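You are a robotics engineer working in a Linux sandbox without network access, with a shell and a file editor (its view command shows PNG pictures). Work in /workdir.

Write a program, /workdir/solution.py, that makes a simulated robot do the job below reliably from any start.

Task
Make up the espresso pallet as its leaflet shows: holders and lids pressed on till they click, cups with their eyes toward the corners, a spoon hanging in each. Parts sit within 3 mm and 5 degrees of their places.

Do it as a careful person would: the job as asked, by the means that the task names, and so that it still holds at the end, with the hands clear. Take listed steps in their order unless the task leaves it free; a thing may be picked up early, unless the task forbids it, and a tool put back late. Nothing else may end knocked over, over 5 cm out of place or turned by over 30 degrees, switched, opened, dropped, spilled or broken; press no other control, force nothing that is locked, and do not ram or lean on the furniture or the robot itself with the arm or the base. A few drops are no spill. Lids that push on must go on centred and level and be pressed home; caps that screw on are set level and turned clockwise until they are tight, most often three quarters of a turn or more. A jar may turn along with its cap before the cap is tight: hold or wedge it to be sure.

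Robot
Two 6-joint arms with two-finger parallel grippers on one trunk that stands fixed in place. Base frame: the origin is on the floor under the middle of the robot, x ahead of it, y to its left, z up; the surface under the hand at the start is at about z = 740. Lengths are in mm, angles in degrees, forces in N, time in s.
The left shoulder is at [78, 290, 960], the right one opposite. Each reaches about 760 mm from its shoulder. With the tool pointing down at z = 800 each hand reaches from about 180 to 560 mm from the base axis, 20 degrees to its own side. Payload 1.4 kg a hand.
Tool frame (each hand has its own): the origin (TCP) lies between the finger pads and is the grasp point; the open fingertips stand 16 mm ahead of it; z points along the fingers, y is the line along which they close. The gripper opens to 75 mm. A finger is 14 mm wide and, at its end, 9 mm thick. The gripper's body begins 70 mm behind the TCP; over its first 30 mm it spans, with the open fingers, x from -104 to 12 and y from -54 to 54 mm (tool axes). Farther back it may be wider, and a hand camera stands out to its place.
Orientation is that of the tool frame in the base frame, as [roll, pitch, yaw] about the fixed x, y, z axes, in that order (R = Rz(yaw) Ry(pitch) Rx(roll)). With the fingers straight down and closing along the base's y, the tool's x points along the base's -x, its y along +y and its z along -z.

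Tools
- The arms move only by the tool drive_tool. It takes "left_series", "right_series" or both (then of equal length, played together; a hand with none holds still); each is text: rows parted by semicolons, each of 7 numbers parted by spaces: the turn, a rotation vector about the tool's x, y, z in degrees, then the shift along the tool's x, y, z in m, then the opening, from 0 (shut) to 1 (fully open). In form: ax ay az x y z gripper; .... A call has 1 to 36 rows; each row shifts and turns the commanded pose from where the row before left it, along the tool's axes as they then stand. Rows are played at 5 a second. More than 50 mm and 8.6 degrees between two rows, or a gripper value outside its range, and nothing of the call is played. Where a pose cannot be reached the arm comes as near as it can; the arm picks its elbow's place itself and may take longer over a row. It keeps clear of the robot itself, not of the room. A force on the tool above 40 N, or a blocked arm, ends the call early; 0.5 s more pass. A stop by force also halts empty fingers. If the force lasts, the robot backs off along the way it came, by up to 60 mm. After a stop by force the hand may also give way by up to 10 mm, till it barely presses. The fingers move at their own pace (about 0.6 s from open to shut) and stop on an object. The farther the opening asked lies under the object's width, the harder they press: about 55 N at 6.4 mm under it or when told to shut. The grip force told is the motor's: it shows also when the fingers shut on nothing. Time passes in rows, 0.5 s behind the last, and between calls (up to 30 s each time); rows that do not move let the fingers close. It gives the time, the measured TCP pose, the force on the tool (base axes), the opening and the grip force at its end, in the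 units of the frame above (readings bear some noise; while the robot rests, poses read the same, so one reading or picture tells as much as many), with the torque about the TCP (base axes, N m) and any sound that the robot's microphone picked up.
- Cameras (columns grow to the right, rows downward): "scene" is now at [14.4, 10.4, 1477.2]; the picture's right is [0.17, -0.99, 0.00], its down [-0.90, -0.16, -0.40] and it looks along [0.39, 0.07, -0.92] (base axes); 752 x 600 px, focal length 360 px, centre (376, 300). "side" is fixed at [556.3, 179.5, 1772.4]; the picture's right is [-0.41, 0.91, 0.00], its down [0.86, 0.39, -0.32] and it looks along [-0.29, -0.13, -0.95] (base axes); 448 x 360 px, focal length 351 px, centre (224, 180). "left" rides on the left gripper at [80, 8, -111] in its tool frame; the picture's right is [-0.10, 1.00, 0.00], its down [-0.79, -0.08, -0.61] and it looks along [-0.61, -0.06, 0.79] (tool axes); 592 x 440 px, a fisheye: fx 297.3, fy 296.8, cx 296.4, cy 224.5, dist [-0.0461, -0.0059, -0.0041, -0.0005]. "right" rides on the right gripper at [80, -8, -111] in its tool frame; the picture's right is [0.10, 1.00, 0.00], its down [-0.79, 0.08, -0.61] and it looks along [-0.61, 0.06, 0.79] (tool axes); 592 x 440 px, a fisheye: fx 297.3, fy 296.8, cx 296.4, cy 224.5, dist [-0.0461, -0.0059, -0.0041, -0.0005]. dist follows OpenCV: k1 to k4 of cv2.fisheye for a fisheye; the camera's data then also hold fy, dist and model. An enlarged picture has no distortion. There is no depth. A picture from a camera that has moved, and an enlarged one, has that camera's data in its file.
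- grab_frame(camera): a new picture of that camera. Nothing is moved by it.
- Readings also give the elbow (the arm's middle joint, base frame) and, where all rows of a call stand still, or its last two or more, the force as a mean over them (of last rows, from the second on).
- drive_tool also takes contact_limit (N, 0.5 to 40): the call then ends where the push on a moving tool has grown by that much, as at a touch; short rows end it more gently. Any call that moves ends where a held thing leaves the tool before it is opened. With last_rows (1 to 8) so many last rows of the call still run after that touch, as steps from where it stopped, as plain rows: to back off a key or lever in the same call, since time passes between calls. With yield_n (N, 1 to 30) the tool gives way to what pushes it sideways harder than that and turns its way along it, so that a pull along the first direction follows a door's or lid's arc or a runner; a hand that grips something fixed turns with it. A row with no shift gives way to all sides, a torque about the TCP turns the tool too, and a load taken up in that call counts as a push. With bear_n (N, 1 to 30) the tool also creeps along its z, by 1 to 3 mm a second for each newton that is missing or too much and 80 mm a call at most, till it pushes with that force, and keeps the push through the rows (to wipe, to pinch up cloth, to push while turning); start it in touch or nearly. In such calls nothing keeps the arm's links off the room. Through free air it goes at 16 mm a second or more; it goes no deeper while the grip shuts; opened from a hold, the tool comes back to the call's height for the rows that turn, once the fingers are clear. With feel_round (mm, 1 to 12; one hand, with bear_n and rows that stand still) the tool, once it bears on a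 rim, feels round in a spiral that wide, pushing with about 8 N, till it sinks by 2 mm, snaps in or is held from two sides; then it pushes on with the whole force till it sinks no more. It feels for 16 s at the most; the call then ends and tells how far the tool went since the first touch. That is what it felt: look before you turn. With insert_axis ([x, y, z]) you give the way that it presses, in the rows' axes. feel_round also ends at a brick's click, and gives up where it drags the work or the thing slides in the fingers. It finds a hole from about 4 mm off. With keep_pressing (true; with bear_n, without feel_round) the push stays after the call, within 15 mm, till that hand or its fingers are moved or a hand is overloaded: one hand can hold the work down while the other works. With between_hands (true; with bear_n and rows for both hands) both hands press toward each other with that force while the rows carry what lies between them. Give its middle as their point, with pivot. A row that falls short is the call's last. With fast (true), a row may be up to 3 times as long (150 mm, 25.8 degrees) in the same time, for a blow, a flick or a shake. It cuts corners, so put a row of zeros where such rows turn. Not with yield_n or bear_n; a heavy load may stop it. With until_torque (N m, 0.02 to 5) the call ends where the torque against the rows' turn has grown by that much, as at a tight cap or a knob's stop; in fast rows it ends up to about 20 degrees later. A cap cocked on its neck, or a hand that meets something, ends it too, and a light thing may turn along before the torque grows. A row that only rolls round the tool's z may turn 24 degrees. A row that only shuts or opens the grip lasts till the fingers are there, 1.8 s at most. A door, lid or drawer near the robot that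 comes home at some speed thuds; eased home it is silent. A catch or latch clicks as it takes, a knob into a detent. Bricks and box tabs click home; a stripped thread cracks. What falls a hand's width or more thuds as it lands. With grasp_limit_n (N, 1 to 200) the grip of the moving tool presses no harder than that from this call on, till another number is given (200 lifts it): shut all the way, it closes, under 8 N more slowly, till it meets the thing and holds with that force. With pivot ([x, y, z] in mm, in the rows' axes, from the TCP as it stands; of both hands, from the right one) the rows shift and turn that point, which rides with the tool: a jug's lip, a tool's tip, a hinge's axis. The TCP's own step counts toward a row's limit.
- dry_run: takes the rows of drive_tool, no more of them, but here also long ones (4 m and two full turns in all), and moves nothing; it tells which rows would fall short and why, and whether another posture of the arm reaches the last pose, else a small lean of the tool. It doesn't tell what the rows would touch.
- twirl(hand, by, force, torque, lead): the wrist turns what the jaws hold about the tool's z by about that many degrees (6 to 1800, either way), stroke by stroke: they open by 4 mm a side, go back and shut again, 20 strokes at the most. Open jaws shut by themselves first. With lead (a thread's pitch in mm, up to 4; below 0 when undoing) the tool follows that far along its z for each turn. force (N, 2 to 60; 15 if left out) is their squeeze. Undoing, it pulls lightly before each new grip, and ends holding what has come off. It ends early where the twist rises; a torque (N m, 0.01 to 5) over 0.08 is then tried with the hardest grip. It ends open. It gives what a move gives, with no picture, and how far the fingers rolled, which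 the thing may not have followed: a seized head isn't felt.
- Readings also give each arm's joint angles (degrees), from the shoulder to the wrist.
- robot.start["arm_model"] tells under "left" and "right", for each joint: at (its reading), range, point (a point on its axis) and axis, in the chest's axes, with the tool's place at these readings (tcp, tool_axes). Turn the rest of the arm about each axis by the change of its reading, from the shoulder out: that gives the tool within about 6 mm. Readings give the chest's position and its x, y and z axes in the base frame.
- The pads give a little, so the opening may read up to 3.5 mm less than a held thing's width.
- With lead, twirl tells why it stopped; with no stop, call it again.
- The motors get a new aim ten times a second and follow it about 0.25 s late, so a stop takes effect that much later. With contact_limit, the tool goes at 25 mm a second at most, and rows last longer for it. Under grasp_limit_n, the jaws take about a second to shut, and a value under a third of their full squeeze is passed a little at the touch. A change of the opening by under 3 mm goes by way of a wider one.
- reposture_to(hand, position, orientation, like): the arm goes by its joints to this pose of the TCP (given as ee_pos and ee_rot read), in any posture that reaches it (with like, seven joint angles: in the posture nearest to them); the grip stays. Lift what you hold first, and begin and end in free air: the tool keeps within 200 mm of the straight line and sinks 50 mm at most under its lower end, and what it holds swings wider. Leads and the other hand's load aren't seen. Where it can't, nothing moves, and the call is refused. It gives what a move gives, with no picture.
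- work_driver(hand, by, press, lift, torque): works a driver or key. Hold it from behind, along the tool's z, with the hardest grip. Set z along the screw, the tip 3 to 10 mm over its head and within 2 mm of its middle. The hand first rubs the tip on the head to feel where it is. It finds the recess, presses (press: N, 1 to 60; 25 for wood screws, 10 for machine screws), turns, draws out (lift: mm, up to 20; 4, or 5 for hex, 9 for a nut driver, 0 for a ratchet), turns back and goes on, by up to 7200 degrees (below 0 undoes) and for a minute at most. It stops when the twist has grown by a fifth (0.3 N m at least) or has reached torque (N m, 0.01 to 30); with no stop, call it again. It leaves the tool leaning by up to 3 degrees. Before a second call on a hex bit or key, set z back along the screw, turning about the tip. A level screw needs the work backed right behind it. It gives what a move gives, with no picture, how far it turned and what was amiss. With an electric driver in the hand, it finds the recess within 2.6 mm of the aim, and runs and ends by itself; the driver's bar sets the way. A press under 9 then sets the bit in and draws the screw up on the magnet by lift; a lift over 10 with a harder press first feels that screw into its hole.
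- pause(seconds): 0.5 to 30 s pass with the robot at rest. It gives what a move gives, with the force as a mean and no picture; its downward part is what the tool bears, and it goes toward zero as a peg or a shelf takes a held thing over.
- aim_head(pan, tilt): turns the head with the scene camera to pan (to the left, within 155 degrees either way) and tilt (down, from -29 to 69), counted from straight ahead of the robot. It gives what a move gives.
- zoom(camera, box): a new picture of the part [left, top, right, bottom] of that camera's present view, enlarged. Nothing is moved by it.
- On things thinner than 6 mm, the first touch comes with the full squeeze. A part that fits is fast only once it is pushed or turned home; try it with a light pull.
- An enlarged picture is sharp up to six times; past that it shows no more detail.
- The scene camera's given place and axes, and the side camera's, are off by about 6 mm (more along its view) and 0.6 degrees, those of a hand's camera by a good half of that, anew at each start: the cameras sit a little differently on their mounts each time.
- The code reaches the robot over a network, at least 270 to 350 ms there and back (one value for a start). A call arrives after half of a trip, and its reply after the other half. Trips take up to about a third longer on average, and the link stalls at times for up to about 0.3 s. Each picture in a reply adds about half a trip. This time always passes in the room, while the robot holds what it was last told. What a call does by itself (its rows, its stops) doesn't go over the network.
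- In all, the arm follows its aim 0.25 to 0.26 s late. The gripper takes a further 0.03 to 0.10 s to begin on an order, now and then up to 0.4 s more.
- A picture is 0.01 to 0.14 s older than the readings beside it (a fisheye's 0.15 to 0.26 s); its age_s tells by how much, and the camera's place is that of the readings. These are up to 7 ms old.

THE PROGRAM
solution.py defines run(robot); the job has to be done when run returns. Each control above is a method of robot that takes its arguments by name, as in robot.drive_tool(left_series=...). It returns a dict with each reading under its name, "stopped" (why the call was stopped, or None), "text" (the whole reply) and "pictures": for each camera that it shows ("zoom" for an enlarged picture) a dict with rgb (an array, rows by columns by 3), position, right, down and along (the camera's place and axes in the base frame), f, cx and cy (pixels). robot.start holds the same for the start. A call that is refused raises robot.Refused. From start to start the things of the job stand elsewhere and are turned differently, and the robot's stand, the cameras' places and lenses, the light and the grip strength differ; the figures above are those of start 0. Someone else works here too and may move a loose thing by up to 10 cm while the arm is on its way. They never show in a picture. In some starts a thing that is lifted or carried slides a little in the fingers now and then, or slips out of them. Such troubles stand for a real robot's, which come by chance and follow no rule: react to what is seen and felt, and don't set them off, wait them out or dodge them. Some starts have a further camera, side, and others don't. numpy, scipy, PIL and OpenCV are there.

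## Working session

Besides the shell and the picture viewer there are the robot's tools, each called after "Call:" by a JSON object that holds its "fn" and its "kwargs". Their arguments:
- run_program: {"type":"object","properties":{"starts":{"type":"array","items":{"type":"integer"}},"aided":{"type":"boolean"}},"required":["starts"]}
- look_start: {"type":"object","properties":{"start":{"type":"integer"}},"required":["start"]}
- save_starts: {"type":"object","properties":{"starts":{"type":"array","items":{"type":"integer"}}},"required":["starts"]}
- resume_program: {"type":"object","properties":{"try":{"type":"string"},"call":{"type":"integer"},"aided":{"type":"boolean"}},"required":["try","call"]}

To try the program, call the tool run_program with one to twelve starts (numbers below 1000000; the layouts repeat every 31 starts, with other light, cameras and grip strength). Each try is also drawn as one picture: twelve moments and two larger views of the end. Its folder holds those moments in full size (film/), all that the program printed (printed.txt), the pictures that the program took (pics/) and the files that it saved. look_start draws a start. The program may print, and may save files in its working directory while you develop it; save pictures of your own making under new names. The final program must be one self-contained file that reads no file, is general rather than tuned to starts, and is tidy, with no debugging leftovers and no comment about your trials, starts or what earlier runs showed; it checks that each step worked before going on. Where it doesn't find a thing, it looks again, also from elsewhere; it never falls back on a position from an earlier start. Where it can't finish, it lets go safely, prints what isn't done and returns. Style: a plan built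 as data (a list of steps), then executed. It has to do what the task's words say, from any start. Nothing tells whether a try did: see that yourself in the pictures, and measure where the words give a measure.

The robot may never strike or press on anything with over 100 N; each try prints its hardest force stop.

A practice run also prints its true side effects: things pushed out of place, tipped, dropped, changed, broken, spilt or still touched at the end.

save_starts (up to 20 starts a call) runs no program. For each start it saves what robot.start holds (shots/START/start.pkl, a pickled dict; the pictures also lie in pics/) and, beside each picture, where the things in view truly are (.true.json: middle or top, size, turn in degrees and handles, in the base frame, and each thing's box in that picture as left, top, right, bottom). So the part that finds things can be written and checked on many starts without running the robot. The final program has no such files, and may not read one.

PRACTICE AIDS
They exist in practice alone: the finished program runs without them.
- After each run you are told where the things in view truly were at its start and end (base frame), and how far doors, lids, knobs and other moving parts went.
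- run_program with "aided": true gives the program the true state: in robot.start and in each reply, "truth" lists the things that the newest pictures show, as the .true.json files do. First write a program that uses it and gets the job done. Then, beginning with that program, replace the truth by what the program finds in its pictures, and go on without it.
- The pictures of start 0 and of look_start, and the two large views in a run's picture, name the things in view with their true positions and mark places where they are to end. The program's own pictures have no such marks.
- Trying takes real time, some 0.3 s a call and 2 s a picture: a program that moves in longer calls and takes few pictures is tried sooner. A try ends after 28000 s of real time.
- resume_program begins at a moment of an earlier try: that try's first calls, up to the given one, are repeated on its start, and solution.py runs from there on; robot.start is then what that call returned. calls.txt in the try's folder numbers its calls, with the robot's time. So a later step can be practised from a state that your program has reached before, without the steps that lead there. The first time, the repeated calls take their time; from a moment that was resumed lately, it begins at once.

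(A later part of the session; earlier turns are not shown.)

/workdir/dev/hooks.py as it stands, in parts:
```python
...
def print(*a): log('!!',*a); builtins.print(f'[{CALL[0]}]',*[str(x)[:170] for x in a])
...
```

```bash
cd /workdir && cat src/i_run.py; cat dev/hooks.py; cat dev/sm.sh; cat dev/show.py; cat /tmp/ed.py
```

```text
# ---------------------------------------------------------------- the job

SEATS = {HOLDER: turn(2, 45), CUP: shift(z=HOLDER_FLOOR),       # in a corner's frame
         LID: shift(z=LID_SEAT), SPOON: EYE @ shift(z=HANG)}    # in the cup's
LIMITS = {HOLDER: (3, 3, 5, 5), CUP: (3, 2.5, 2.5, 3.5), LID: (3, 3, 5, 5),
          SPOON: (4.5, 4, 30, 12)}                              # aside, up, turned, tilted
TRIES = 9


@dataclass
class Step:
    """See to it that this corner of the plate has its part of this kind, sitting as it should."""
    kind: Kind
    corner: np.ndarray              # at the stud, x toward the corner; in the plate's frame
    where: str
    fault: str = 'is not in place'

    def __str__(self):
        return f'the {self.kind.name} at the {self.where} corner'


def make_plan(bench, planner):
    """The leaflet's steps, corner by corner, and a last check of each corner.

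    The eye that is easiest to reach gets its spoon last, so that the others may pass through it.
    """
    plate = bench.plate.pose
    corners = sorted((standing(i * STUD, j * STUD, 0, bearing([i, j])) for i, j in SIGNS),
                     key=lambda corner: (plate @ corner)[0, 3])
    names = ('first', 'second', 'third', 'fourth')
    plan = [Step(kind, corner, name) for kind in SEATS for corner, name in zip(corners, names)]
    built = bench.board + bulk_of(part for part in bench.parts if part.kind not in SEATS)
    for corner in corners:
        built += moved(CUP.bulk + moved(LID.bulk, SEATS[LID]), plate @ corner @ SEATS[CUP])
    spoons = sorted(plan[-4:], key=lambda step: -planner.hardship(
        bench.all_of(SPOON), plate @ step.corner @ SEATS[CUP] @ SEATS[SPOON], built))
    return plan[:-4] + spoons + spoons[::-1]


class Job:
    """Carries out the steps, and copes with what goes wrong in them."""

    def __init__(self, robot):
        self.bench = Bench(robot)
        self.hands = Hands(robot, self.bench)
        self.arms, self.eyes, self.planner = self.hands.arms, self.hands.eyes, self.hands.planner

    def prepare(self):
        """Finds the things, and learns how far the arms' readings are off."""
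        bench = self.bench
        for arm in self.arms:
            self.hands.park(arm)
        bench.search(bench.head)
        if bench.plate.lost:
            self.find_lost()
        for arm in self.arms:
            self.hands.calibrate(arm)
        bench.board = moved(BOARD, shift(*np.mean([arm.errors[6:9] for arm in self.arms], 0)))
        bench.learn_table()
        self.find_lost()

    def find_lost(self):
        """Looks for what is lost: with the head, and then with each hand from several places."""
        bench = self.bench
        for (x, y), arm in itertools.product(((0, 0), (330, 40), (330, 260), (470, 40), (450, 300), (260, 170)),
                                             self.arms):
            if any(part.lost for part in bench.things if part.kind is not LEAFLET):
                if x:
                    self.hands.travel(arm, arm.pose_of(arm.nearest(hand_pose((x, y * arm.side, 970)))))
                    bench.search(arm, arm.hiders())
                bench.search(bench.head, self.hands.limbs())
        if bench.plate.lost:
            raise Trouble('the plate is not to be seen')

    def recover(self):
        """Frees the hands, and finds what has fallen or been moved."""
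        for arm in sorted(self.arms, key=lambda a: a.load is None):
            self.hands.empty(arm)
        self.bench.level()
        self.bench.call_roll(self.bench.head, self.hands.limbs())
        self.find_lost()

    def part_at(self, kind, corner):
        plate = self.bench.plate
        return next((part for part in self.bench.all_of(kind)
                     if part.root is plate and apart(part.pose, plate.pose @ corner) < 50), None)

    def place_for(self, step):
        """What the step's part is to sit on, and where on that."""
        if step.kind in (HOLDER, CUP):
            return self.bench.plate, step.corner @ SEATS[step.kind]
        cup = self.part_at(CUP, step.corner)
        if cup is None:
            raise Trouble('its cup is not in place')
        return cup, SEATS[step.kind]

    def look_over(self, part, aside=0):
        """Brings the nearer hand that can go there high over the part. Returns its arm."""
        for arm in sorted(self.arms, key=lambda a: apart(a.pose, part.pose)):
            view = self.planner.lookout(arm, part, arm.heading + aside)
            if view is not None:
                self.hands.travel(arm, view)
                return arm
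        raise Trouble(f'no hand can look over the {part.kind.name}')

    def inspect(self, part, seat):
        """Looks at a part in its place. Returns what is wrong with it, or None."""
        kind = part.kind
        if not any(self.eyes.sight(self.look_over(part, aside), part, 14, afresh=True)
                   for aside in (0, 90, -90)) and not part.fast:
            part.rest(levelled(part.pose, TABLE), None)
            part.lost = True
            raise Trouble(f'the {kind.name} is not in its place')
        miss = inv(seat) @ part.offset
        misses = (norm(miss[:2, 3]), abs(miss[2, 3]), abs(wrap(yaw_of(miss), kind.period)), tilt_of(miss))
        if kind in (HOLDER, LID) and not part.fast:
            return 'has not clicked'
        fault = next((f'is {word} by {value:.1f} {measure}' for word, measure, value, limit in zip(
            ('aside', 'too high or low', 'turned', 'tilted'), ('mm', 'mm', 'degrees', 'degrees'),
            misses, LIMITS[kind]) if value > limit), None)
        if part.fast:
            part.offset = seat @ turn(2, yaw_of(miss))
        elif kind is CUP and not fault:
            part.offset = seat @ levelled(miss, 0)
        return fault

    def choose(self, parts, base, seat):
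        """The best next move that the robot's own body is not in the way of."""
        for _ in range(12):
            move = self.planner.next_move(parts, base, seat) if parts else None
            blocked = [(move.arm, tool, np.inf) for tool in (move.tools() if move else ())
                       if move.arm.body_room(tool) < 25 and not move.arm.reaches(tool)]
            if not blocked:
                return move
            self.planner.shunned += blocked
        return None

    def bring(self, step, wary):
        """Makes the next move toward the step's end. If `wary`, first checks that all is where it was."""
        bench, kind, (base, seat) = self.bench, step.kind, self.place_for(step)
        there = self.part_at(kind, step.corner)
        free = [part for part in bench.all_of(kind) if not part.wanted]
        move = self.choose([there] if there else free, base, seat)
        if move is None and kind is SPOON:
            move = self.choose(bench.all_of(kind), base, seat)
        if move is None:
            raise Trouble(f'no {kind.name} can be brought there')
        arm, part, tools = move.arm, move.part, move.tools()
        view = self.planner.lookout(arm, part, heading_of(tools[0]))
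        try:
            if view is not None:
                arm.opening = opening_for(kind)
                self.hands.travel(arm, view)
                if wary and not (bench.call_roll(arm, arm.hiders())
                                 and bench.call_roll(bench.head, self.hands.limbs())):
                    raise Trouble('something has been moved')
                before = part.pose
                self.eyes.sight(arm, part, 14, afresh=part.base is None or (kind is SPOON and part.handled))
                if abs(yaw_of(inv(before) @ part.pose)) > 8:
                    return
            part.wanted = False
            self.hands.pick(move)
            self.hands.set_down(move)
        except Trouble:
            self.planner.shunned.append((arm, tools[arm.load is not None], 2.5))
            raise

    def carry_out(self, step):
        troubles, troubled = [], False
        for attempt in range(TRIES):
            try:
                if troubled:
                    self.recover()
                troubled = False
                self.bench.level()
                part = self.part_at(step.kind, step.corner)
                step.fault = self.inspect(part, self.place_for(step)[1]) if part else 'is not in place'
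                if part and (part.fast or not step.fault):
                    part.wanted = True
                    return
                self.bench.level()
                self.bring(step, wary=attempt < 3)
            except Trouble as trouble:
                print(f'Trouble with {step}: {trouble}.')
                troubles.append(str(trouble))
                troubled = True
                if troubles[-3:] == troubles[-1:] * 3:
                    break
        raise Trouble(f'{step} could not be done')

    def finish(self):
        """Lets go of whatever is held, and takes the hands away."""
        for arm in sorted(self.arms, key=lambda a: a.load is None):
            try:
                self.hands.empty(arm)
            except Trouble as trouble:
                print(f'The {arm.name} arm could not be taken away: {trouble}.')


def run(robot):
    job, plan = Job(robot), []
    try:
        job.prepare()
        plan = make_plan(job.bench, job.planner)
        for step in plan:
            job.carry_out(step)
    except Trouble as trouble:
        print(f'Stopped: {trouble}.')
    job.finish()
    faults = dict.fromkeys(f'{step} {step.fault}' for step in plan if step.fault) if plan else ['all of it']
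    print('Not done: ' + '; '.join(faults) + '.' if faults else 'The pallet is made up.')
# ---- development hooks
import pickle,time,os,traceback,builtins
np.set_printoptions(precision=1,suppress=True,linewidth=250)
TMAX=2300; LOGF=open('log.txt','w'); CALL=[0]; LAST={}; TRUTH=[[]]
def log(*a): builtins.print(f"[{CALL[0]}]",*[re.sub(r'\[ +','[',re.sub(r' +',' ',str(x))) for x in a],file=LOGF,flush=True)
def print(*a): log('!!',*a); builtins.print(f'[{CALL[0]}]',*[str(x)[:170] for x in a])
class Spy:
    def __init__(s,r): s.r=r; s.start=r.start; s.Refused=r.Refused
    def __getattr__(s,n):
        f=getattr(s.r,n)
        def g(**k):
            if LAST.get('t',0)>TMAX or time.process_time()>900: raise RuntimeError('dev limit')
            r=f(**k); CALL[0]+=1
            if 't' in r: LAST.update(r)
            if 'truth' in r and r.get('pictures'): TRUTH[0]=r['truth']
            odd=[l[:130] for l in r['text'].split('\n') if not re.match(r'(t|left_\w+( \w+)?|right_\w+( \w+)?|chest \w+|head pan, tilt):|\w+ joints allow|stopped in',l)]
            opts={a:b for a,b in k.items() if 'series' not in a}
            h='left' if 'left_series' in k else 'right'
            if n=='drive_tool' and (odd or opts or r['stopped'] or abs(r[h+'_ft_force'][2])>6):
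                log('  drive',opts or '','F',r[h+'_ft_force'],'z',r[h+'_ee_pos'][2],'w',r[h+'_grip_width'],re.sub(r'\(\w+ hand\): ','',(r['stopped'] or '')[11:160]).split('changed by as much')[0],odd or '')
            elif 'heard' in r['text']: log('  heard',n,re.findall('heard.*',r['text']))
            if n=='dry_run': log('  dry',r['text'][:90])
            return r
        return g
FITS=[]
_fit=Picture.fit
def _f(s,model,guess,*a,**k):
    f=_fit(s,model,guess,*a,**k); FITS.append(f); return f
Picture.fit=_f
def rel(a,b):
    t=to_twist(b@inv(a)); t[:3]=b[:3,3]-a[:3,3]; return t
def wrap_method(cls,name,fmt,nf=3):
    f=getattr(cls,name)
    def g(s,*a,**k):
        n=len(FITS); pre=fmt(s,a,k,None,True); r='EXC'
        try: r=f(s,*a,**k)
        finally:
            t=fmt(s,a,k,r,pre)
            if t: log(name,t,' '.join(f'{x.score:.2f}/{x.matched}' for x in FITS[n:][-nf:]) if nf else '')
        return r
    setattr(cls,name,g)
SEEN=[]
def _snap(s,arm,name,pre,post):
    SEEN.append((CALL[0],arm.name,name,arm.pose,arm.width,arm.mount(arm.errors),pre,post.copy(),[(p.kind.name,p.pose.copy()) for p in s.bench.parts],TRUTH[0]))
def _sight(s,a,k,r,pre):
    if pre is True: return a[1].pose.copy()
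    _snap(s,a[0],a[1].kind.name,pre,a[1].pose)
    return f'{a[1].kind.name} {r} {a[1].pose[:3,3]} y{yaw_of(a[1].pose):.1f} t{tilt_of(a[1].pose):.1f} d{rel(pre,a[1].pose)[[0,1,2,5]]}'
wrap_method(Eyes,'refit',_sight)
def _load(s,a,k,r,pre):
    L=a[0].load
    if pre is True: return L.pose.copy(),L.offset.copy()
    _snap(s,a[0],'load '+L.kind.name,pre[0],L.pose)
    d=rel(pre[1],L.offset)
    return f'{L.kind.name} {r or ""} w{a[0].width} t{tilt_of(L.pose):.1f} d{d}'+(' SLID' if norm(d[:3])>2.5 or norm(d[3:])>3.5 else '')
wrap_method(Eyes,'sight_load',_load,4)
wrap_method(Hands,'calibrate',lambda s,a,k,r,pre: 0 if pre is True else f'{len(a[0].views)} e {a[0].errors} m {a[0].mount_shift}',0)
wrap_method(Arm,'settle',lambda s,a,k,r,pre: CALL[0] if pre is True else norm(rel(a[0],s.pose)[:3])>(a[1] if len(a)>1 else 1) and f'n{CALL[0]-pre} miss {rel(a[0],s.pose)}',0)
def _foot(m): return shift(z=-SPOON_TIP) if m.part.kind is SPOON else SAME
wrap_method(Hands,'lower',lambda s,a,k,r,pre: 0 if pre is True else f'{to_twist(inv(a[0].goal@_foot(a[0]))@a[0].part.pose@_foot(a[0]))}',0)
wrap_method(Hands,'seat',lambda s,a,k,r,pre: CALL[0] if pre is True else f'{a[0].part.kind.name} {r} n{CALL[0]-pre}',0)
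wrap_method(Eyes,'stays',lambda s,a,k,r,pre: 0 if pre is True else f'{a[1].kind.name} {r}',1)
wrap_method(Hands,'line_up',lambda s,a,k,r,pre: CALL[0] if pre is True else f'n{CALL[0]-pre} {a[1]} {to_twist(inv(a[0].goal@_foot(a[0]))@a[0].part.pose@_foot(a[0]))}',0)
wrap_method(Job,'choose',lambda s,a,k,r,pre: 0 if pre is True else (f'==== {r.arm.name} {r.part.kind.name} {r.part.pose[:2,3]} h{r.heading} p{r.pitch} -> {r.goal[:3,3]} base {r.base and r.base.kind.name} drop {r.drop} cost {r.cost:.1f} t{LAST.get("t")} cpu{time.process_time():.0f}' if r and r!='EXC' else '==== None'),0)
wrap_method(Bench,'call_roll',lambda s,a,k,r,pre: 0 if pre is True else r is not True and f'{type(a[0]).__name__} lost {[(p.kind.name,p.pose[:2,3].round()) for p in s.things if p.lost]}')
wrap_method(Bench,'search_for',lambda s,a,k,r,pre: list(a[0]) if pre is True else f'{type(a[1]).__name__} {pre[0].kind.name} {[(p.pose[:2,3].round(),round(yaw_of(p.pose))) if not p.lost else None for p in pre]}'.replace('array',''),0)
def _insp(s,a,k,r,pre):
    if pre is True: return 0
    p=a[0]; return f'>>>> {p.kind.name} {r} {to_twist(inv(a[1])@p.offset)} fast {p.fast} truth '+str([(t['centre'],t['yaw'],t['tilt']) for t in TRUTH[0] if t['name'].endswith(p.kind.name) and norm(np.array(t['centre'][:2])-p.pose[:2,3])<40])
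wrap_method(Job,'inspect',_insp,0)
def dump(): pickle.dump(SEEN,open('seen.pkl','wb'))
KINDS={k.name:k for k in (HOLDER,CUP,LID,SPOON,RACK,PLATE,LEAFLET)}
class _P(pickle.Pickler):
    def persistent_id(s,o):
        if isinstance(o,Kind): return ('kind',o.name)
        if isinstance(o,Spy): return ('robot',0)
        if isinstance(o,type) and globals().get(o.__name__) is o: return ('class',o.__name__)
def save(J):
    with open(f'ck{CALL[0]}.pkl','wb') as f:
        for x in [a.lens for a in J.arms]+[J.bench.head.lens]: x.image=x.image[:2,:2]; x.grains={}; x.blanked=False
        _P(f).dump(J)
def load(path,robot):
    class U(pickle.Unpickler):
        def persistent_load(s,p): return KINDS[p[1]] if p[0]=='kind' else robot if p[0]=='robot' else globals()[p[1]]
    CALL[0]=int(re.findall(r'ck(\d+)',path)[0])
    return U(open(path,'rb')).load()
_carry=Job.carry_out; _plan=make_plan; _run=run; _Job=Job; _finish=Job.finish
def _c(s,step):
    save(s); log('#### checkpoint',s.index,step); _carry(s,step); s.index+=1
Job.carry_out=_c
def make_plan(bench,planner):
    J=JOB[0]
    if not hasattr(J,'plan'): J.plan=_plan(bench,planner); J.index=0
    return J.plan[J.index:]
JOB=[]
def _fin(s):
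    _finish(s); s.bench.head.look(s.bench.plate.middle+[0,0,50],130); log('END t',LAST.get('t'),'cpu',time.process_time())
Job.finish=_fin
def _init(s,robot,_i=Job.__init__):
    JOB.append(s)
    if CK: s.__dict__.update(load(CK,robot).__dict__); s.prepare=None; del s.prepare; Job.prepare=lambda s:None
    else: _i(s,robot)
Job.__init__=_init
def run(robot):
    try: _run(Spy(robot))
    except Exception: print(traceback.format_exc()[-160:]); log(traceback.format_exc()[-900:])
    dump()
CK=os.path.exists('/workdir/dev/CK') and open('/workdir/dev/CK').read().strip()
#!/bin/bash
# summary of runs
for d in "$@"; do echo "## $d"; grep -E '====|>>>>|!!|SLID|END|seat .*False|stays .*False' /workdir/runs/$d/log.txt | sed -E 's/choose ====/==/; s/inspect >>>>/>>/; s/ base [a-z]+//; s/ cpu[0-9]+//; s/ fast (True|False)//; s/Trouble with the//' | grep -vE '>> (holder|lid) None|== .*(holder|cup|lid) .*cost [2-5]\.' | cut -c1-175; done
exec(open('/workdir/dev/ov.py').read())
mont([overlay(sys.argv[1],int(c)) for c in sys.argv[2:]],'/tmp/m.png',3,0.85,sys.argv[2:])
import re
def sub(f,a,b,n=1):
    p='/workdir/'+(f if '/' in f else 'src/'+f); s=open(p).read()
    assert s.count(a)>=1, (f,a[:60])
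    assert n!=1 or s.count(a)==1,(f,'many',a[:60])
    open(p,'w').write(s.replace(a,b))
def cut(f,start,end,new):
    p='/workdir/'+(f if '/' in f else 'src/'+f); s=open(p).read()
    i=s.index(start); j=s.index(end,i+1) if end else len(s)
    open(p,'w').write(s[:i]+new+s[j:])
```

```bash
cd /workdir && ls runs/017_start0 runs/017_start0/film && cat dev/ov.py && dev/sm.sh 017_start0 && sed -n '/^\[19[0-9]\]/,/^\[36[0-9]\]/p' runs/017_start0/log.txt | cut -c1-220 | head -120
```

```text
runs/017_start0:
calls.txt
ck127.pkl
ck163.pkl
ck191.pkl
ck55.pkl
ck96.pkl
film
film.png
log.txt
pics
printed.txt
seen.pkl
solution.py

runs/017_start0/film:
00_0s.png
01_30s.png
02_82s.png
03_112s.png
04_164s.png
05_239s.png
06_321s.png
07_425s.png
08_565s.png
09_620s.png
10_709s.png
11_827s.png
exec(open('/workdir/dev/lib.py').read())
K={k.name:k for k in (HOLDER,CUP,LID,SPOON,RACK,PLATE,LEAFLET)}
@functools.cache
def run_pics(run):
    calls=[l.split() for l in open(f'/workdir/runs/{run}/calls.txt') if l.split() and l.split()[0].isdigit()]
    pc=[int(c[0]) for c in calls if c[3] in('zoom','grab_frame')]
    fs=sorted(glob.glob(f'/workdir/runs/{run}/pics/*.png'),key=lambda f:int(f.split('/')[-1].split('_')[0]))
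    fs=[f for f in fs if not f.split('/')[-1].startswith('000')]
    return dict(zip(pc[::-1],fs[::-1]))
@functools.cache
def seen(run): return {s[0]:s for s in pickle.load(open(f'/workdir/runs/{run}/seen.pkl','rb'))}
def pic_of(run,call):
    s=seen(run)[call]; P=loadpic(run_pics(run)[call]); P.pose=s[3]@s[5]; return P,s
def overlay(run,call,up=1):
    P,s=pic_of(run,call); k=K[s[2].split()[-1]]; H=moved(hand_model(s[4]),s[3])
    m=k.whole
    if k is PLATE: m=[q for nm,p in s[8] if abs(apply(inv(s[7]),p[:3,3])[:2]).max()<90 for q in moved(K[nm].whole,inv(s[7])@p)]
    return draw(P,m,s[7],H,up)
def bundle(make,p0,views,fixed=(),doubt=(20,20,20,3,3,3),widths=(1.5,1.,.7,.5,.4),sig=1.5):
    names=[k for k in p0 if k not in fixed]; p=dict(p0); poses=[v[1] for v in views]
    mk=lambda p:[make(p,*v[2:]) for v in views] if len(views[0])>2 else [make(p)]*len(views)
    dbs=doubt if np.ndim(doubt)==2 else [doubt]*len(views)
    for w in widths:
        ms=mk(p); E=[]
        for i,v in enumerate(views):
            P=v[0]; m=ms[i]; H_=getattr(P,'hid',()); poses[i]=P.fit(m,poses[i],dbs[i],H_,reach=w*2).pose
            o=P.outline(m,poses[i],H_); px,n=P.normals(poses[i],*o[:3]); s=P.scale_at(poses[i][:3,3]); g,c=P.edges(px,n,o[3],max(2,w*s)); k=c>.2
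            E.append((px[k]+n[k]*g[k,None],n[k],c[k],px[k],s,o[0][k]))
        from scipy.spatial import cKDTree
        def resid(m,i,pose):
            P=views[i][0]; eye=apply(inv(pose),P.pose[:3,3]); A=[];N=[]
            for solid,at in m:
                if solid.cue:
                    st=solid.step; solid.step=.15; a,t=solid.outline(apply(inv(at),eye)); solid.step=st
                    a=apply(at,a); A.append(a); N.append(t@at[:3,:3].T)
            A=np.vstack(A);N=np.vstack(N); k=cKDTree(A).query(E[i][5])[1]
            px=P.project(apply(pose,A[k])); n=unit(P.project(apply(pose,A[k]+.2*N[k]))-px)[:,::-1]*[1,-1]; n*=np.sign(np.sum(n*E[i][1],1))[:,None]
            return np.sum((px-E[i][0])*n,1)*np.sqrt(E[i][2])/E[i][4]
        r0=[resid(ms[i],i,poses[i]) for i in range(len(views))]; off=np.r_[0,np.cumsum([len(r) for r in r0])]; r=np.concatenate(r0)
        J=np.zeros((len(r),len(names)+6*len(views)))
        for j,k in enumerate(names):
            mm=mk({**p,k:p[k]+.05}); J[:,j]=((np.concatenate([resid(mm[i],i,poses[i]) for i in range(len(views))])-r)/.05).clip(-3,3)
        for i in range(len(views)):
            for j in range(6): J[off[i]:off[i+1],len(names)+6*i+j]=(resid(ms[i],i,poses[i]@from_twist(np.eye(6)[j]*.02))-r0[i])/.02
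        x=np.zeros(J.shape[1]); pr=np.r_[[1/sig**2]*len(names),1/np.square(dbs).ravel()]; d0=np.r_[[p[k]-p0[k] for k in names],np.zeros(6*len(views))]
        for it in range(8):
            W=1/(1+((r+J@x)/(w/2.5))**2)**2/.15**2; H=J.T*W@J+np.diag(pr); x=np.linalg.solve(H,-J.T*W@r-pr*d0)
        for j,k in enumerate(names): p[k]+=x[j]
        for i in range(len(views)): poses[i]=poses[i]@from_twist(x[len(names)+6*i:][:6])
    sd=np.sqrt(np.diag(inv(H)))
    print(' '.join(f'{k}={p[k]:.2f}({sd[j]:.2f})' for j,k in enumerate(names)),'med res',np.median(abs(r+J@x)).round(3))
    return p,poses
def view(run,call,but=()):
    P,s=pic_of(run,call); P.hid=moved(hand_model(s[4]+2*(s[4]<60)),s[3]); return P,s[7]
def view_in(run,call):
    P,s=pic_of(run,call); P.hid=moved(hand_model(s[4]+2*(s[4]<60)),s[3])+[q for nm,p in s[8] if nm!='leaflet' and not(nm==s[2].split()[-1] and norm(p[:3,3]-s[7][:3,3])<12) for q in moved(K[nm].bulk,p)]+BOARD; return P,s[7]
## 017_start0
[217] sight_load cup w49.2 t5.2 d[6.2 -0.7 1.3 0.5 4.7 0.2] SLID 0.51/68 0.45/60 0.94/49 0.94/163
[221] sight_load cup w49.2 t12.8 d[17.9 -0.2 0.2 0.2 13.3 -0.4] SLID 0.81/107 0.41/55 0.92/47 0.89/151
[224] sight_load cup w49.3 t12.4 d[17.5 -0.2 -4.5 0.2 13.1 -0.1] SLID 0.43/51 0.48/60 0.81/39 0.83/134
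[228] seat cup False n3 
[231] sight_load cup w49.4 t15.1 d[23. -1.8 -11.7 1. 19.2 -0.9] SLID 0.64/83 0.47/59 0.73/37 0.74/121
[233] !!  cup at the first corner: the plate is not where it was.
[270] sight_load cup w50.1 t2.9 d[2.7 -0.2 0.7 0.1 2.1 0.2] SLID 0.46/61 0.41/55 0.96/64 0.92/170
[273] sight_load cup w49.8 t11.9 d[16.4 0.9 1.8 -0.9 12.1 0.3] SLID 0.44/57 0.55/72 0.94/47 0.90/155
[276] sight_load cup w49.4 t11.3 d[15.8 1.3 -1.2 -1. 11.7 0.5] SLID 0.55/69 0.47/60 0.92/44 0.85/143
[282] seat cup False n5 
[285] sight_load cup w49.2 t15.4 d[23.4 1.6 -9. -1. 18.2 0.8] SLID 0.77/109 0.54/74 0.76/44 0.82/148
[288] sight_load cup w49.4 t11.0 d[13.7 1.3 -9.7 -0.6 12.2 0.9] SLID 0.37/44 0.40/41 0.74/32 0.81/118
[290] !!  cup at the first corner: the plate is not where it was.
[294] sight_load cup w49.3 t12.3 d[10.3 1.5 -10.3 -1.1 12.7 0.3] SLID 0.35/49 0.35/49 0.40/24 0.58/132
[330] sight_load cup w50.1 t9.0 d[12.1 2. -2.6 -1.4 9.4 1. ] SLID 0.39/42 0.43/49 0.80/37 0.79/117
[333] sight_load cup w49.6 t10.1 d[12.9 2.9 -5.4 -2.1 10.3 0.3] SLID 0.30/36 0.34/37 0.57/25 0.80/111
[338] seat cup False n3 
[341] sight_load cup w49.8 t15.4 d[20.8 4. -17.3 -1.5 21.9 2.8] SLID 0.72/86 0.35/35 0.58/38 0.73/126
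[341] !!  cup at the first corner: the hand has no room with the cup lying so in it.
[345] !!  cup at the first corner: the left arm was stopped: out of reach.
[349] !!  cup at the first corner: the left arm was stopped: out of reach.
[353] !!  cup at the first corner: the left arm was stopped: out of reach.
[353] !! Stopped: the cup at the first corner could not be done.
[357] !! The left arm could not be taken away: the left arm was stopped: out of reach.
[359] END t 826.0 cpu 236.381503129
[359] !! Not done: the cup at the first corner is not in place; the cup at the second corner is not in place; the cup at the third corner is not in place; the cup at the fourt
[190] refit plate True [235.1 54. 767.8] y5.1 t0.3 d[2. 0.4 0.8 0.2] 0.96/304 0.96/303 0.96/600
[191] refit holder True [281.8 14.9 767.6] y4.8 t0.1 d[0.1 -0.1 -0.2 -0.3] 0.92/82 0.64/47 0.94/165
[191] inspect >>>> holder None [0. 0. 0. 0. 0. -0.3] fast True truth [([282.0, 11.0, 780.0], 95.0, 0)] 
[191] #### checkpoint 4 the cup at the first corner
[192]  dry left hand would fall short: row 6, 7, 8 (row 6: the arm would meet the other arm; short by
[193]  dry every row is in reach
[194]  dry left hand would fall short: row 6, 7, 8 (row 6: the arm would meet the other arm; short by
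[194] choose ==== left cup [433.3 379.3] h210 p-16 -> [188.4 93. 772. ] base plate drop 0 cost 4.3 t444.1 cpu143 
[200] refit cup True [431.4 381.1 739.9] y-88.4 t0.7 d[-2. 1.9 -0.1 -0.3] 0.74/125 0.88/69 0.82/192
[202] refit cup True [431.1 381.6 739.3] y-88.2 t1.0 d[-0.2 0.4 -0.6 0.2] 0.89/130 0.96/74 0.92/206
[206] refit cup True [431.5 380.9 739.4] y-88.3 t0.8 d[0.4 -0.7 0.2 -0.1] 0.89/143 0.83/64 0.91/206
[210] sight_load cup w49.0 t0.8 d[0.3 -0.7 0.1 0.3 0.2 -0.2] 0.40/62 0.33/52 0.90/69 0.90/184
[212] refit plate True [231.5 54.3 768.1] y4.7 t0.6 d[-3.6 0.2 1.1 -0.4] 0.76/34 0.78/35 0.90/112
[213] sight_load cup w49.0 t0.2 d[0. -0. 0.1 0. 0. 0. ] 0.45/62 0.36/48 0.96/74 0.92/188
[215]  drive  F [2.6, -0.2, 7.7] z 876.1 w 49.2  
[216] refit plate True [229.5 53.3 767.3] y4.7 t0.8 d[-2. -0.9 -0.8 -0.1] 0.85/47 0.91/134
[217] sight_load cup w49.2 t5.2 d[6.2 -0.7 1.3 0.5 4.7 0.2] SLID 0.51/68 0.45/60 0.94/49 0.94/163
[218]  drive  F [7.3, -2.6, 8.8] z 876.7 w 49.2  
[219]  drive  F [6.6, 1.2, 9.1] z 871.0 w 49.2  
[220] refit plate True [229.3 53.1 767.3] y4.7 t0.8 d[-0.2 -0.2 0. -0. ] 0.81/60 0.88/137
[221] sight_load cup w49.2 t12.8 d[17.9 -0.2 0.2 0.2 13.3 -0.4] SLID 0.81/107 0.41/55 0.92/47 0.89/151
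[222]  drive  F [4.6, 2.2, 8.4] z 868.0 w 49.3  
[223] refit plate True [230.1 52.8 766.9] y5.1 t0.4 d[0.7 -0.3 -0.5 0.4] 0.92/77 0.95/118
[224] sight_load cup w49.3 t12.4 d[17.5 -0.2 -4.5 0.2 13.1 -0.1] SLID 0.43/51 0.48/60 0.81/39 0.83/134
[225]  drive  F [6.5, -1.2, 7.8] z 867.4 w 49.7  
[225] line_up n14 (0, 0) [-8.5 -6.1 24.3 -1.5 1.5 -0.3] 
[226]  drive {'contact_limit': 7.0} F [0.2, 0.7, 0.8] z 867.5 w 49.7 row 2 the force on the tool  
[227]  drive  F [1.0, 0.0, 7.8] z 867.0 w 49.7  
[228]  drive  F [1.7, -3.1, 6.7] z 865.0 w 49.7  
[228] lower [-15.2 -10.9 22. -2.3 3.3 -0.3] 
[228] seat cup False n3 
[230] refit plate True [235.1 51.1 767.8] y5.5 t0.3 d[5.1 -1.7 1. 0.4] 0.84/88 0.83/86 0.86/161
[231] sight_load cup w49.4 t15.1 d[23. -1.8 -11.7 1. 19.2 -0.9] SLID 0.64/83 0.47/59 0.73/37 0.74/121
[233] refit plate False [235.1 51.1 767.8] y5.5 t0.3 d[0. 0. 0. 0.] 0.00/0
[233] line_up n4 (0, 0) [-10.1 -8. 23.4 -1.4 2. -0.5] 
[233] !! Trouble with the cup at the first corner: the plate is not where it was.
[235]  drive  F [0.9, -0.1, 1.2] z 875.9 w 49.1  ['left hand out of reach, approached as far as the arm can: row 27 (row 27: joint 6 at its end (1 is at the shoulder); short by 7.0 ']
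[238]  drive {'contact_limit': 7} F [-1.2, -0.4, -0.1] z 815.5 w 49.1 row 12 the force on the tool  
[246] search_for Head plate [(([234., 54.]), 5)] 
[248] search_for Head cup [(([442., 355.]), -89)] 
[249]  dry every row is in reach
[250]  dry every row is in reach
[250] choose ==== left cup [245.4 329.4] h195 p-16 -> [187.7 92.8 772. ] base plate drop 0 cost 4.9 t564.8 cpu176 
[254] refit cup True [242.4 331.8 739.3] y-113.3 t0.7 d[-3. 2.4 -0.7 -0.2] 0.78/136 0.97/76 0.89/209
[256] refit cup True [241.3 331.2 738.8] y-113.2 t0.8 d[-1.1 -0.6 -0.5 0.1] 0.87/136 0.96/75 0.94/207
[258] refit cup True [241.4 331.5 738.5] y-113.1 t0.8 d[0.1 0.3 -0.3 0.1] 0.82/132 0.97/76 0.92/205
[263] sight_load cup w50.1 t1.0 d[0.9 -0.3 0.2 -0.2 0.1 0.1] 0.39/63 0.28/45 0.96/75 0.95/191
[265] refit plate True [231. 53.8 768.2] y4.8 t0.6 d[-3.3 0.2 1.2 -0.1] 0.80/65 0.78/65 0.86/139
[266] sight_load cup w50.1 t0.0 d[0.2 -0. -0. -0. 0.1 0.1] 0.48/68 0.44/62 0.97/76 0.96/193
[268]  drive  F [4.6, -2.8, 10.5] z 876.8 w 50.1  
[269] refit plate True [229.9 53.5 767.2] y4.6 t0.6 d[-1.1 -0.3 -1. -0.2] 0.80/66 0.90/129
[270] sight_load cup w50.1 t2.9 d[2.7 -0.2 0.7 0.1 2.1 0.2] SLID 0.46/61 0.41/55 0.96/64 0.92/170
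[271]  drive  F [7.4, -2.8, 9.9] z 870.6 w 49.8  
[272] refit plate True [229.7 53.1 767.6] y4.7 t0.7 d[-0.3 -0.4 0.3 0. ] 0.80/76 0.89/156
[273] sight_load cup w49.8 t11.9 d[16.4 0.9 1.8 -0.9 12.1 0.3] SLID 0.44/57 0.55/72 0.94/47 0.90/155
[274]  drive  F [4.1, -1.4, 12.0] z 869.0 w 49.4  
[275] refit plate True [230.8 52.5 766.9] y4.6 t0.8 d[1.1 -0.6 -0.7 -0. ] 0.84/97 0.89/183
[276] sight_load cup w49.4 t11.3 d[15.8 1.3 -1.2 -1. 11.7 0.5] SLID 0.55/69 0.47/60 0.92/44 0.85/143
[277]  drive  F [4.4, -2.0, 12.4] z 868.5 w 49.4  
[277] line_up n13 (0, 0) [-5.7 -1.1 23.5 -0. 0.9 0.6] 
[278]  drive {'contact_limit': 7.0} F [1.6, 0.3, -1.1] z 867.8 w 49.4 row 3 the force on the tool  
[280]  drive  F [1.8, 0.9, 6.8] z 866.3 w 49.4  
[281]  drive  F [1.9, 0.9, 12.2] z 865.1 w 49.4  
[282] lower [-14.7 -4. 19.3 -0.6 2.7 0.9] 
[282] seat cup False n5 
[284] refit plate True [233.6 50.6 768. ] y4.8 t0.6 d[2.8 -1.8 1.1 0.2] 0.87/123 0.87/123 0.93/226
[285] sight_load cup w49.2 t15.4 d[23.4 1.6 -9. -1. 18.2 0.8] SLID 0.77/109 0.54/74 0.76/44 0.82/148
[287] refit plate True [233.5 49.8 768.2] y5.3 t0.9 d[-0.1 -0.8 0.2 0.5] 0.87/61 0.88/136
[288] sight_load cup w49.4 t11.0 d[13.7 1.3 -9.7 -0.6 12.2 0.9] SLID 0.37/44 0.40/41 0.74/32 0.81/118
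[290] refit plate False [233.5 49.8 768.2] y5.3 t0.9 d[0. 0. 0. 0.] 0.00/0
[290] line_up n7 (0, 0) [-8. -2.7 23.1 -0.9 1.2 0.4] 
[290] !! Trouble with the cup at the first corner: the plate is not where it was.
[294] sight_load cup w49.3 t12.3 d[10.3 1.5 -10.3 -1.1 12.7 0.3] SLID 0.35/49 0.35/49 0.40/24 0.58/132
[296]  drive {'contact_limit': 7.0} F [3.1, -2.1, -0.6] z 822.9 w 49.3 row 6 the force on the tool  
[297]  drive  F [-1.3, 0.5, 8.2] z 820.8 w 49.3  
[298] lower [0.7 6.6 6.3 1.6 -0.9 0.9] 
[306] search_for Head plate [(([234., 54.]), 5)] 
[307]  dry every row is in reach
[308]  dry every row is in reach
[308] choose ==== left cup [247.3 328.2] h225 p8 -> [187.7 92.8 772. ] base plate drop 0 cost 5.3 t690.0 cpu212 
[312] refit cup True [246.1 327.6 738.8] y-113.8 t0.7 d[-1.2 -0.6 -1.2 -1.6] 0.78/131 0.95/74 0.85/203
[314] refit cup True [246. 328.2 738.6] y-113.7 t1.0 d[-0. 0.6 -0.1 0.2] 0.86/162 0.95/74 0.93/235
[316] refit cup True [246.2 327.9 738.4] y-113.8 t1.0 d[0.2 -0.3 -0.3 -0.1] 0.81/153 0.95/74 0.90/225
[321] sight_load cup w50.1 t1.4 d[-0.8 -0.4 -1. -0.1 -0.2 -0.5] 0.35/57 0.27/43 0.96/73 0.88/197
[323] refit plate True [232.1 53.4 770.5] y5.0 t0.4 d[-2.1 -0.2 3.5 0.1] 0.91/68 0.92/69 0.92/149
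[324] sight_load cup w50.1 t0.7 d[-0.7 -0.4 0. 0.4 -0.6 0.4] 0.36/45 0.35/43 0.83/63 0.75/150
[325]  drive  F [0.9, -0.2, 6.9] z 875.5 w 50.1  
[326] refit plate True [231.3 53. 769.2] y4.9 t0.4 d[-0.8 -0.4 -1.3 -0.1] 0.89/68 0.94/147
[327] sight_load cup w50.1 t0.5 d[0.4 -0. 0. 0. 0.4 -0. ] 0.37/43 0.33/39 0.81/39 0.76/119
[328]  drive  F [5.0, -1.2, 8.1] z 870.7 w 50.1  
[329] refit plate True [230.6 52.4 768.7] y4.9 t0.4 d[-0.7 -0.6 -0.5 -0.1] 0.89/65 0.91/136
[330] sight_load cup w50.1 t9.0 d[12.1 2. -2.6 -1.4 9.4 1. ] SLID 0.39/42 0.43/49 0.80/37 0.79/117
[331]  drive  F [3.1, -1.3, 8.4] z 869.8 w 49.6  
[332] refit plate True [232.9 51.5 767.2] y4.6 t1.1 d[2.2 -0.9 -1.5 -0.3] 0.83/76 0.89/178
[333] sight_load cup w49.6 t10.1 d[12.9 2.9 -5.4 -2.1 10.3 0.3] SLID 0.30/36 0.34/37 0.57/25 0.80/111
[334]  drive  F [1.9, -1.3, 10.5] z 871.4 w 49.6  
[335]  drive  F [-0.2, 1.7, 18.6] z 868.4 w 50.0  
[335] line_up n13 (0, 0) [-1.5 -1.7 25.7 -0.8 0.3 0.1] 
[336]  drive {'contact_limit': 7.0} F [1.1, 1.0, 0.9] z 854.9 w 49.8 row 7 the force on the tool  
[337]  drive  F [0.2, 0.5, 7.7] z 854.5 w 49.8  
[338] lower [-24.4 -15.3 8.6 -3.8 4.5 1.1] 
[338] seat cup False n3 
[340] refit plate True [240.3 50.4 766.6] y4.7 t1.2 d[7.4 -1.1 -0.5 0.1] 0.72/39 0.72/38 0.88/112
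[341] sight_load cup w49.8 t15.4 d[20.8 4. -17.3 -1.5 21.9 2.8] SLID 0.72/86 0.35/35 0.58/38 0.73/126
[341] line_up n2 (0, 0) [-5.7 3. 26.1 8.8 -11.6 -1.6] 
[341] !! Trouble with the cup at the first corner: the hand has no room with the cup lying so in it.
[343]  drive  F [0.6, -0.1, -0.2] z 940.3 w 49.8  ['left hand out of reach, approached as far as the arm can: row 19 (row 19: joint 6 at its end (1 is at the shoulder); short by 12.0']
[345]  drive  F [1.4, -0.6, 0.6] z 854.3 w 49.8  ['left hand out of reach, approached as far as the arm can: row 18 (row 18: joint 6 at its end (1 is at the shoulder); short by 3.0 ']
[345] !! Trouble with the cup at the first corner: the left arm was stopped: out of reach.
[347]  drive  F [-0.1, -1.2, 2.0] z 910.4 w 49.8  ['left hand out of reach, approached as far as the arm can: row 20 (row 20: joint 6 at its end (1 is at the shoulder); short by 4.0 ']
[349]  drive  F [10.6, -4.5, -2.4] z 854.6 w 49.8  ['left hand out of reach, approached as far as the arm can: row 24 (row 24: joint 4, 6 at its end (1 is at the shoulder); short by 1']
[349] !! Trouble with the cup at the first corner: the left arm was stopped: out of reach.
[351]  drive  F [-1.1, -1.3, 0.9] z 912.6 w 49.8  ['left hand out of reach, approached as far as the arm can: row 25 (row 25: joint 6 at its end (1 is at the shoulder); short by 5.0 ']
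[353]  drive  F [4.5, -2.4, -0.7] z 856.4 w 49.8  ['left hand out of reach, approached as far as the arm can: row 24 (row 24: joint 4, 6 at its end (1 is at the shoulder); short by 9']
[353] !! Trouble with the cup at the first corner: the left arm was stopped: out of reach.
[353] !! Stopped: the cup at the first corner could not be done.
[355]  drive  F [1.1, -1.3, 0.4] z 911.9 w 49.8  ['left hand out of reach, approached as far as the arm can: row 24 (row 24: joint 6 at its end (1 is at the shoulder); short by 5.0 ']
[357]  drive  F [1.3, -0.5, -0.2] z 858.7 w 49.8  ['left hand out of reach, approached as far as the arm can: row 24 (row 24: joint 4, 6 at its end (1 is at the shoulder); short by 1']
[357] !! The left arm could not be taken away: the left arm was stopped: out of reach.
[359] END t 826.0 cpu 236.381503129
```

```bash
cd /workdir && python3 dev/show.py 017_start0 213 216 217 221 224 231 && python3 -c "
from PIL import Image
print(Image.open('runs/017_start0/film.png').size)"; cat runs/017_start0/printed.txt | tail -5; ls runs/017_start0/pics | head -3
```

```text
(1280, 1000)
[349] Trouble with the cup at the first corner: the left arm was stopped: out of reach.
[353] Trouble with the cup at the first corner: the left arm was stopped: out of reach.
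[353] Stopped: the cup at the first corner could not be done.
[357] The left arm could not be taken away: the left arm was stopped: out of reach.
[359] Not done: the cup at the first corner is not in place; the cup at the second corner is not in place; the cup at the third corner is not in place; the cup at the fourth co
000_left.json
000_left.png
000_right.json
```

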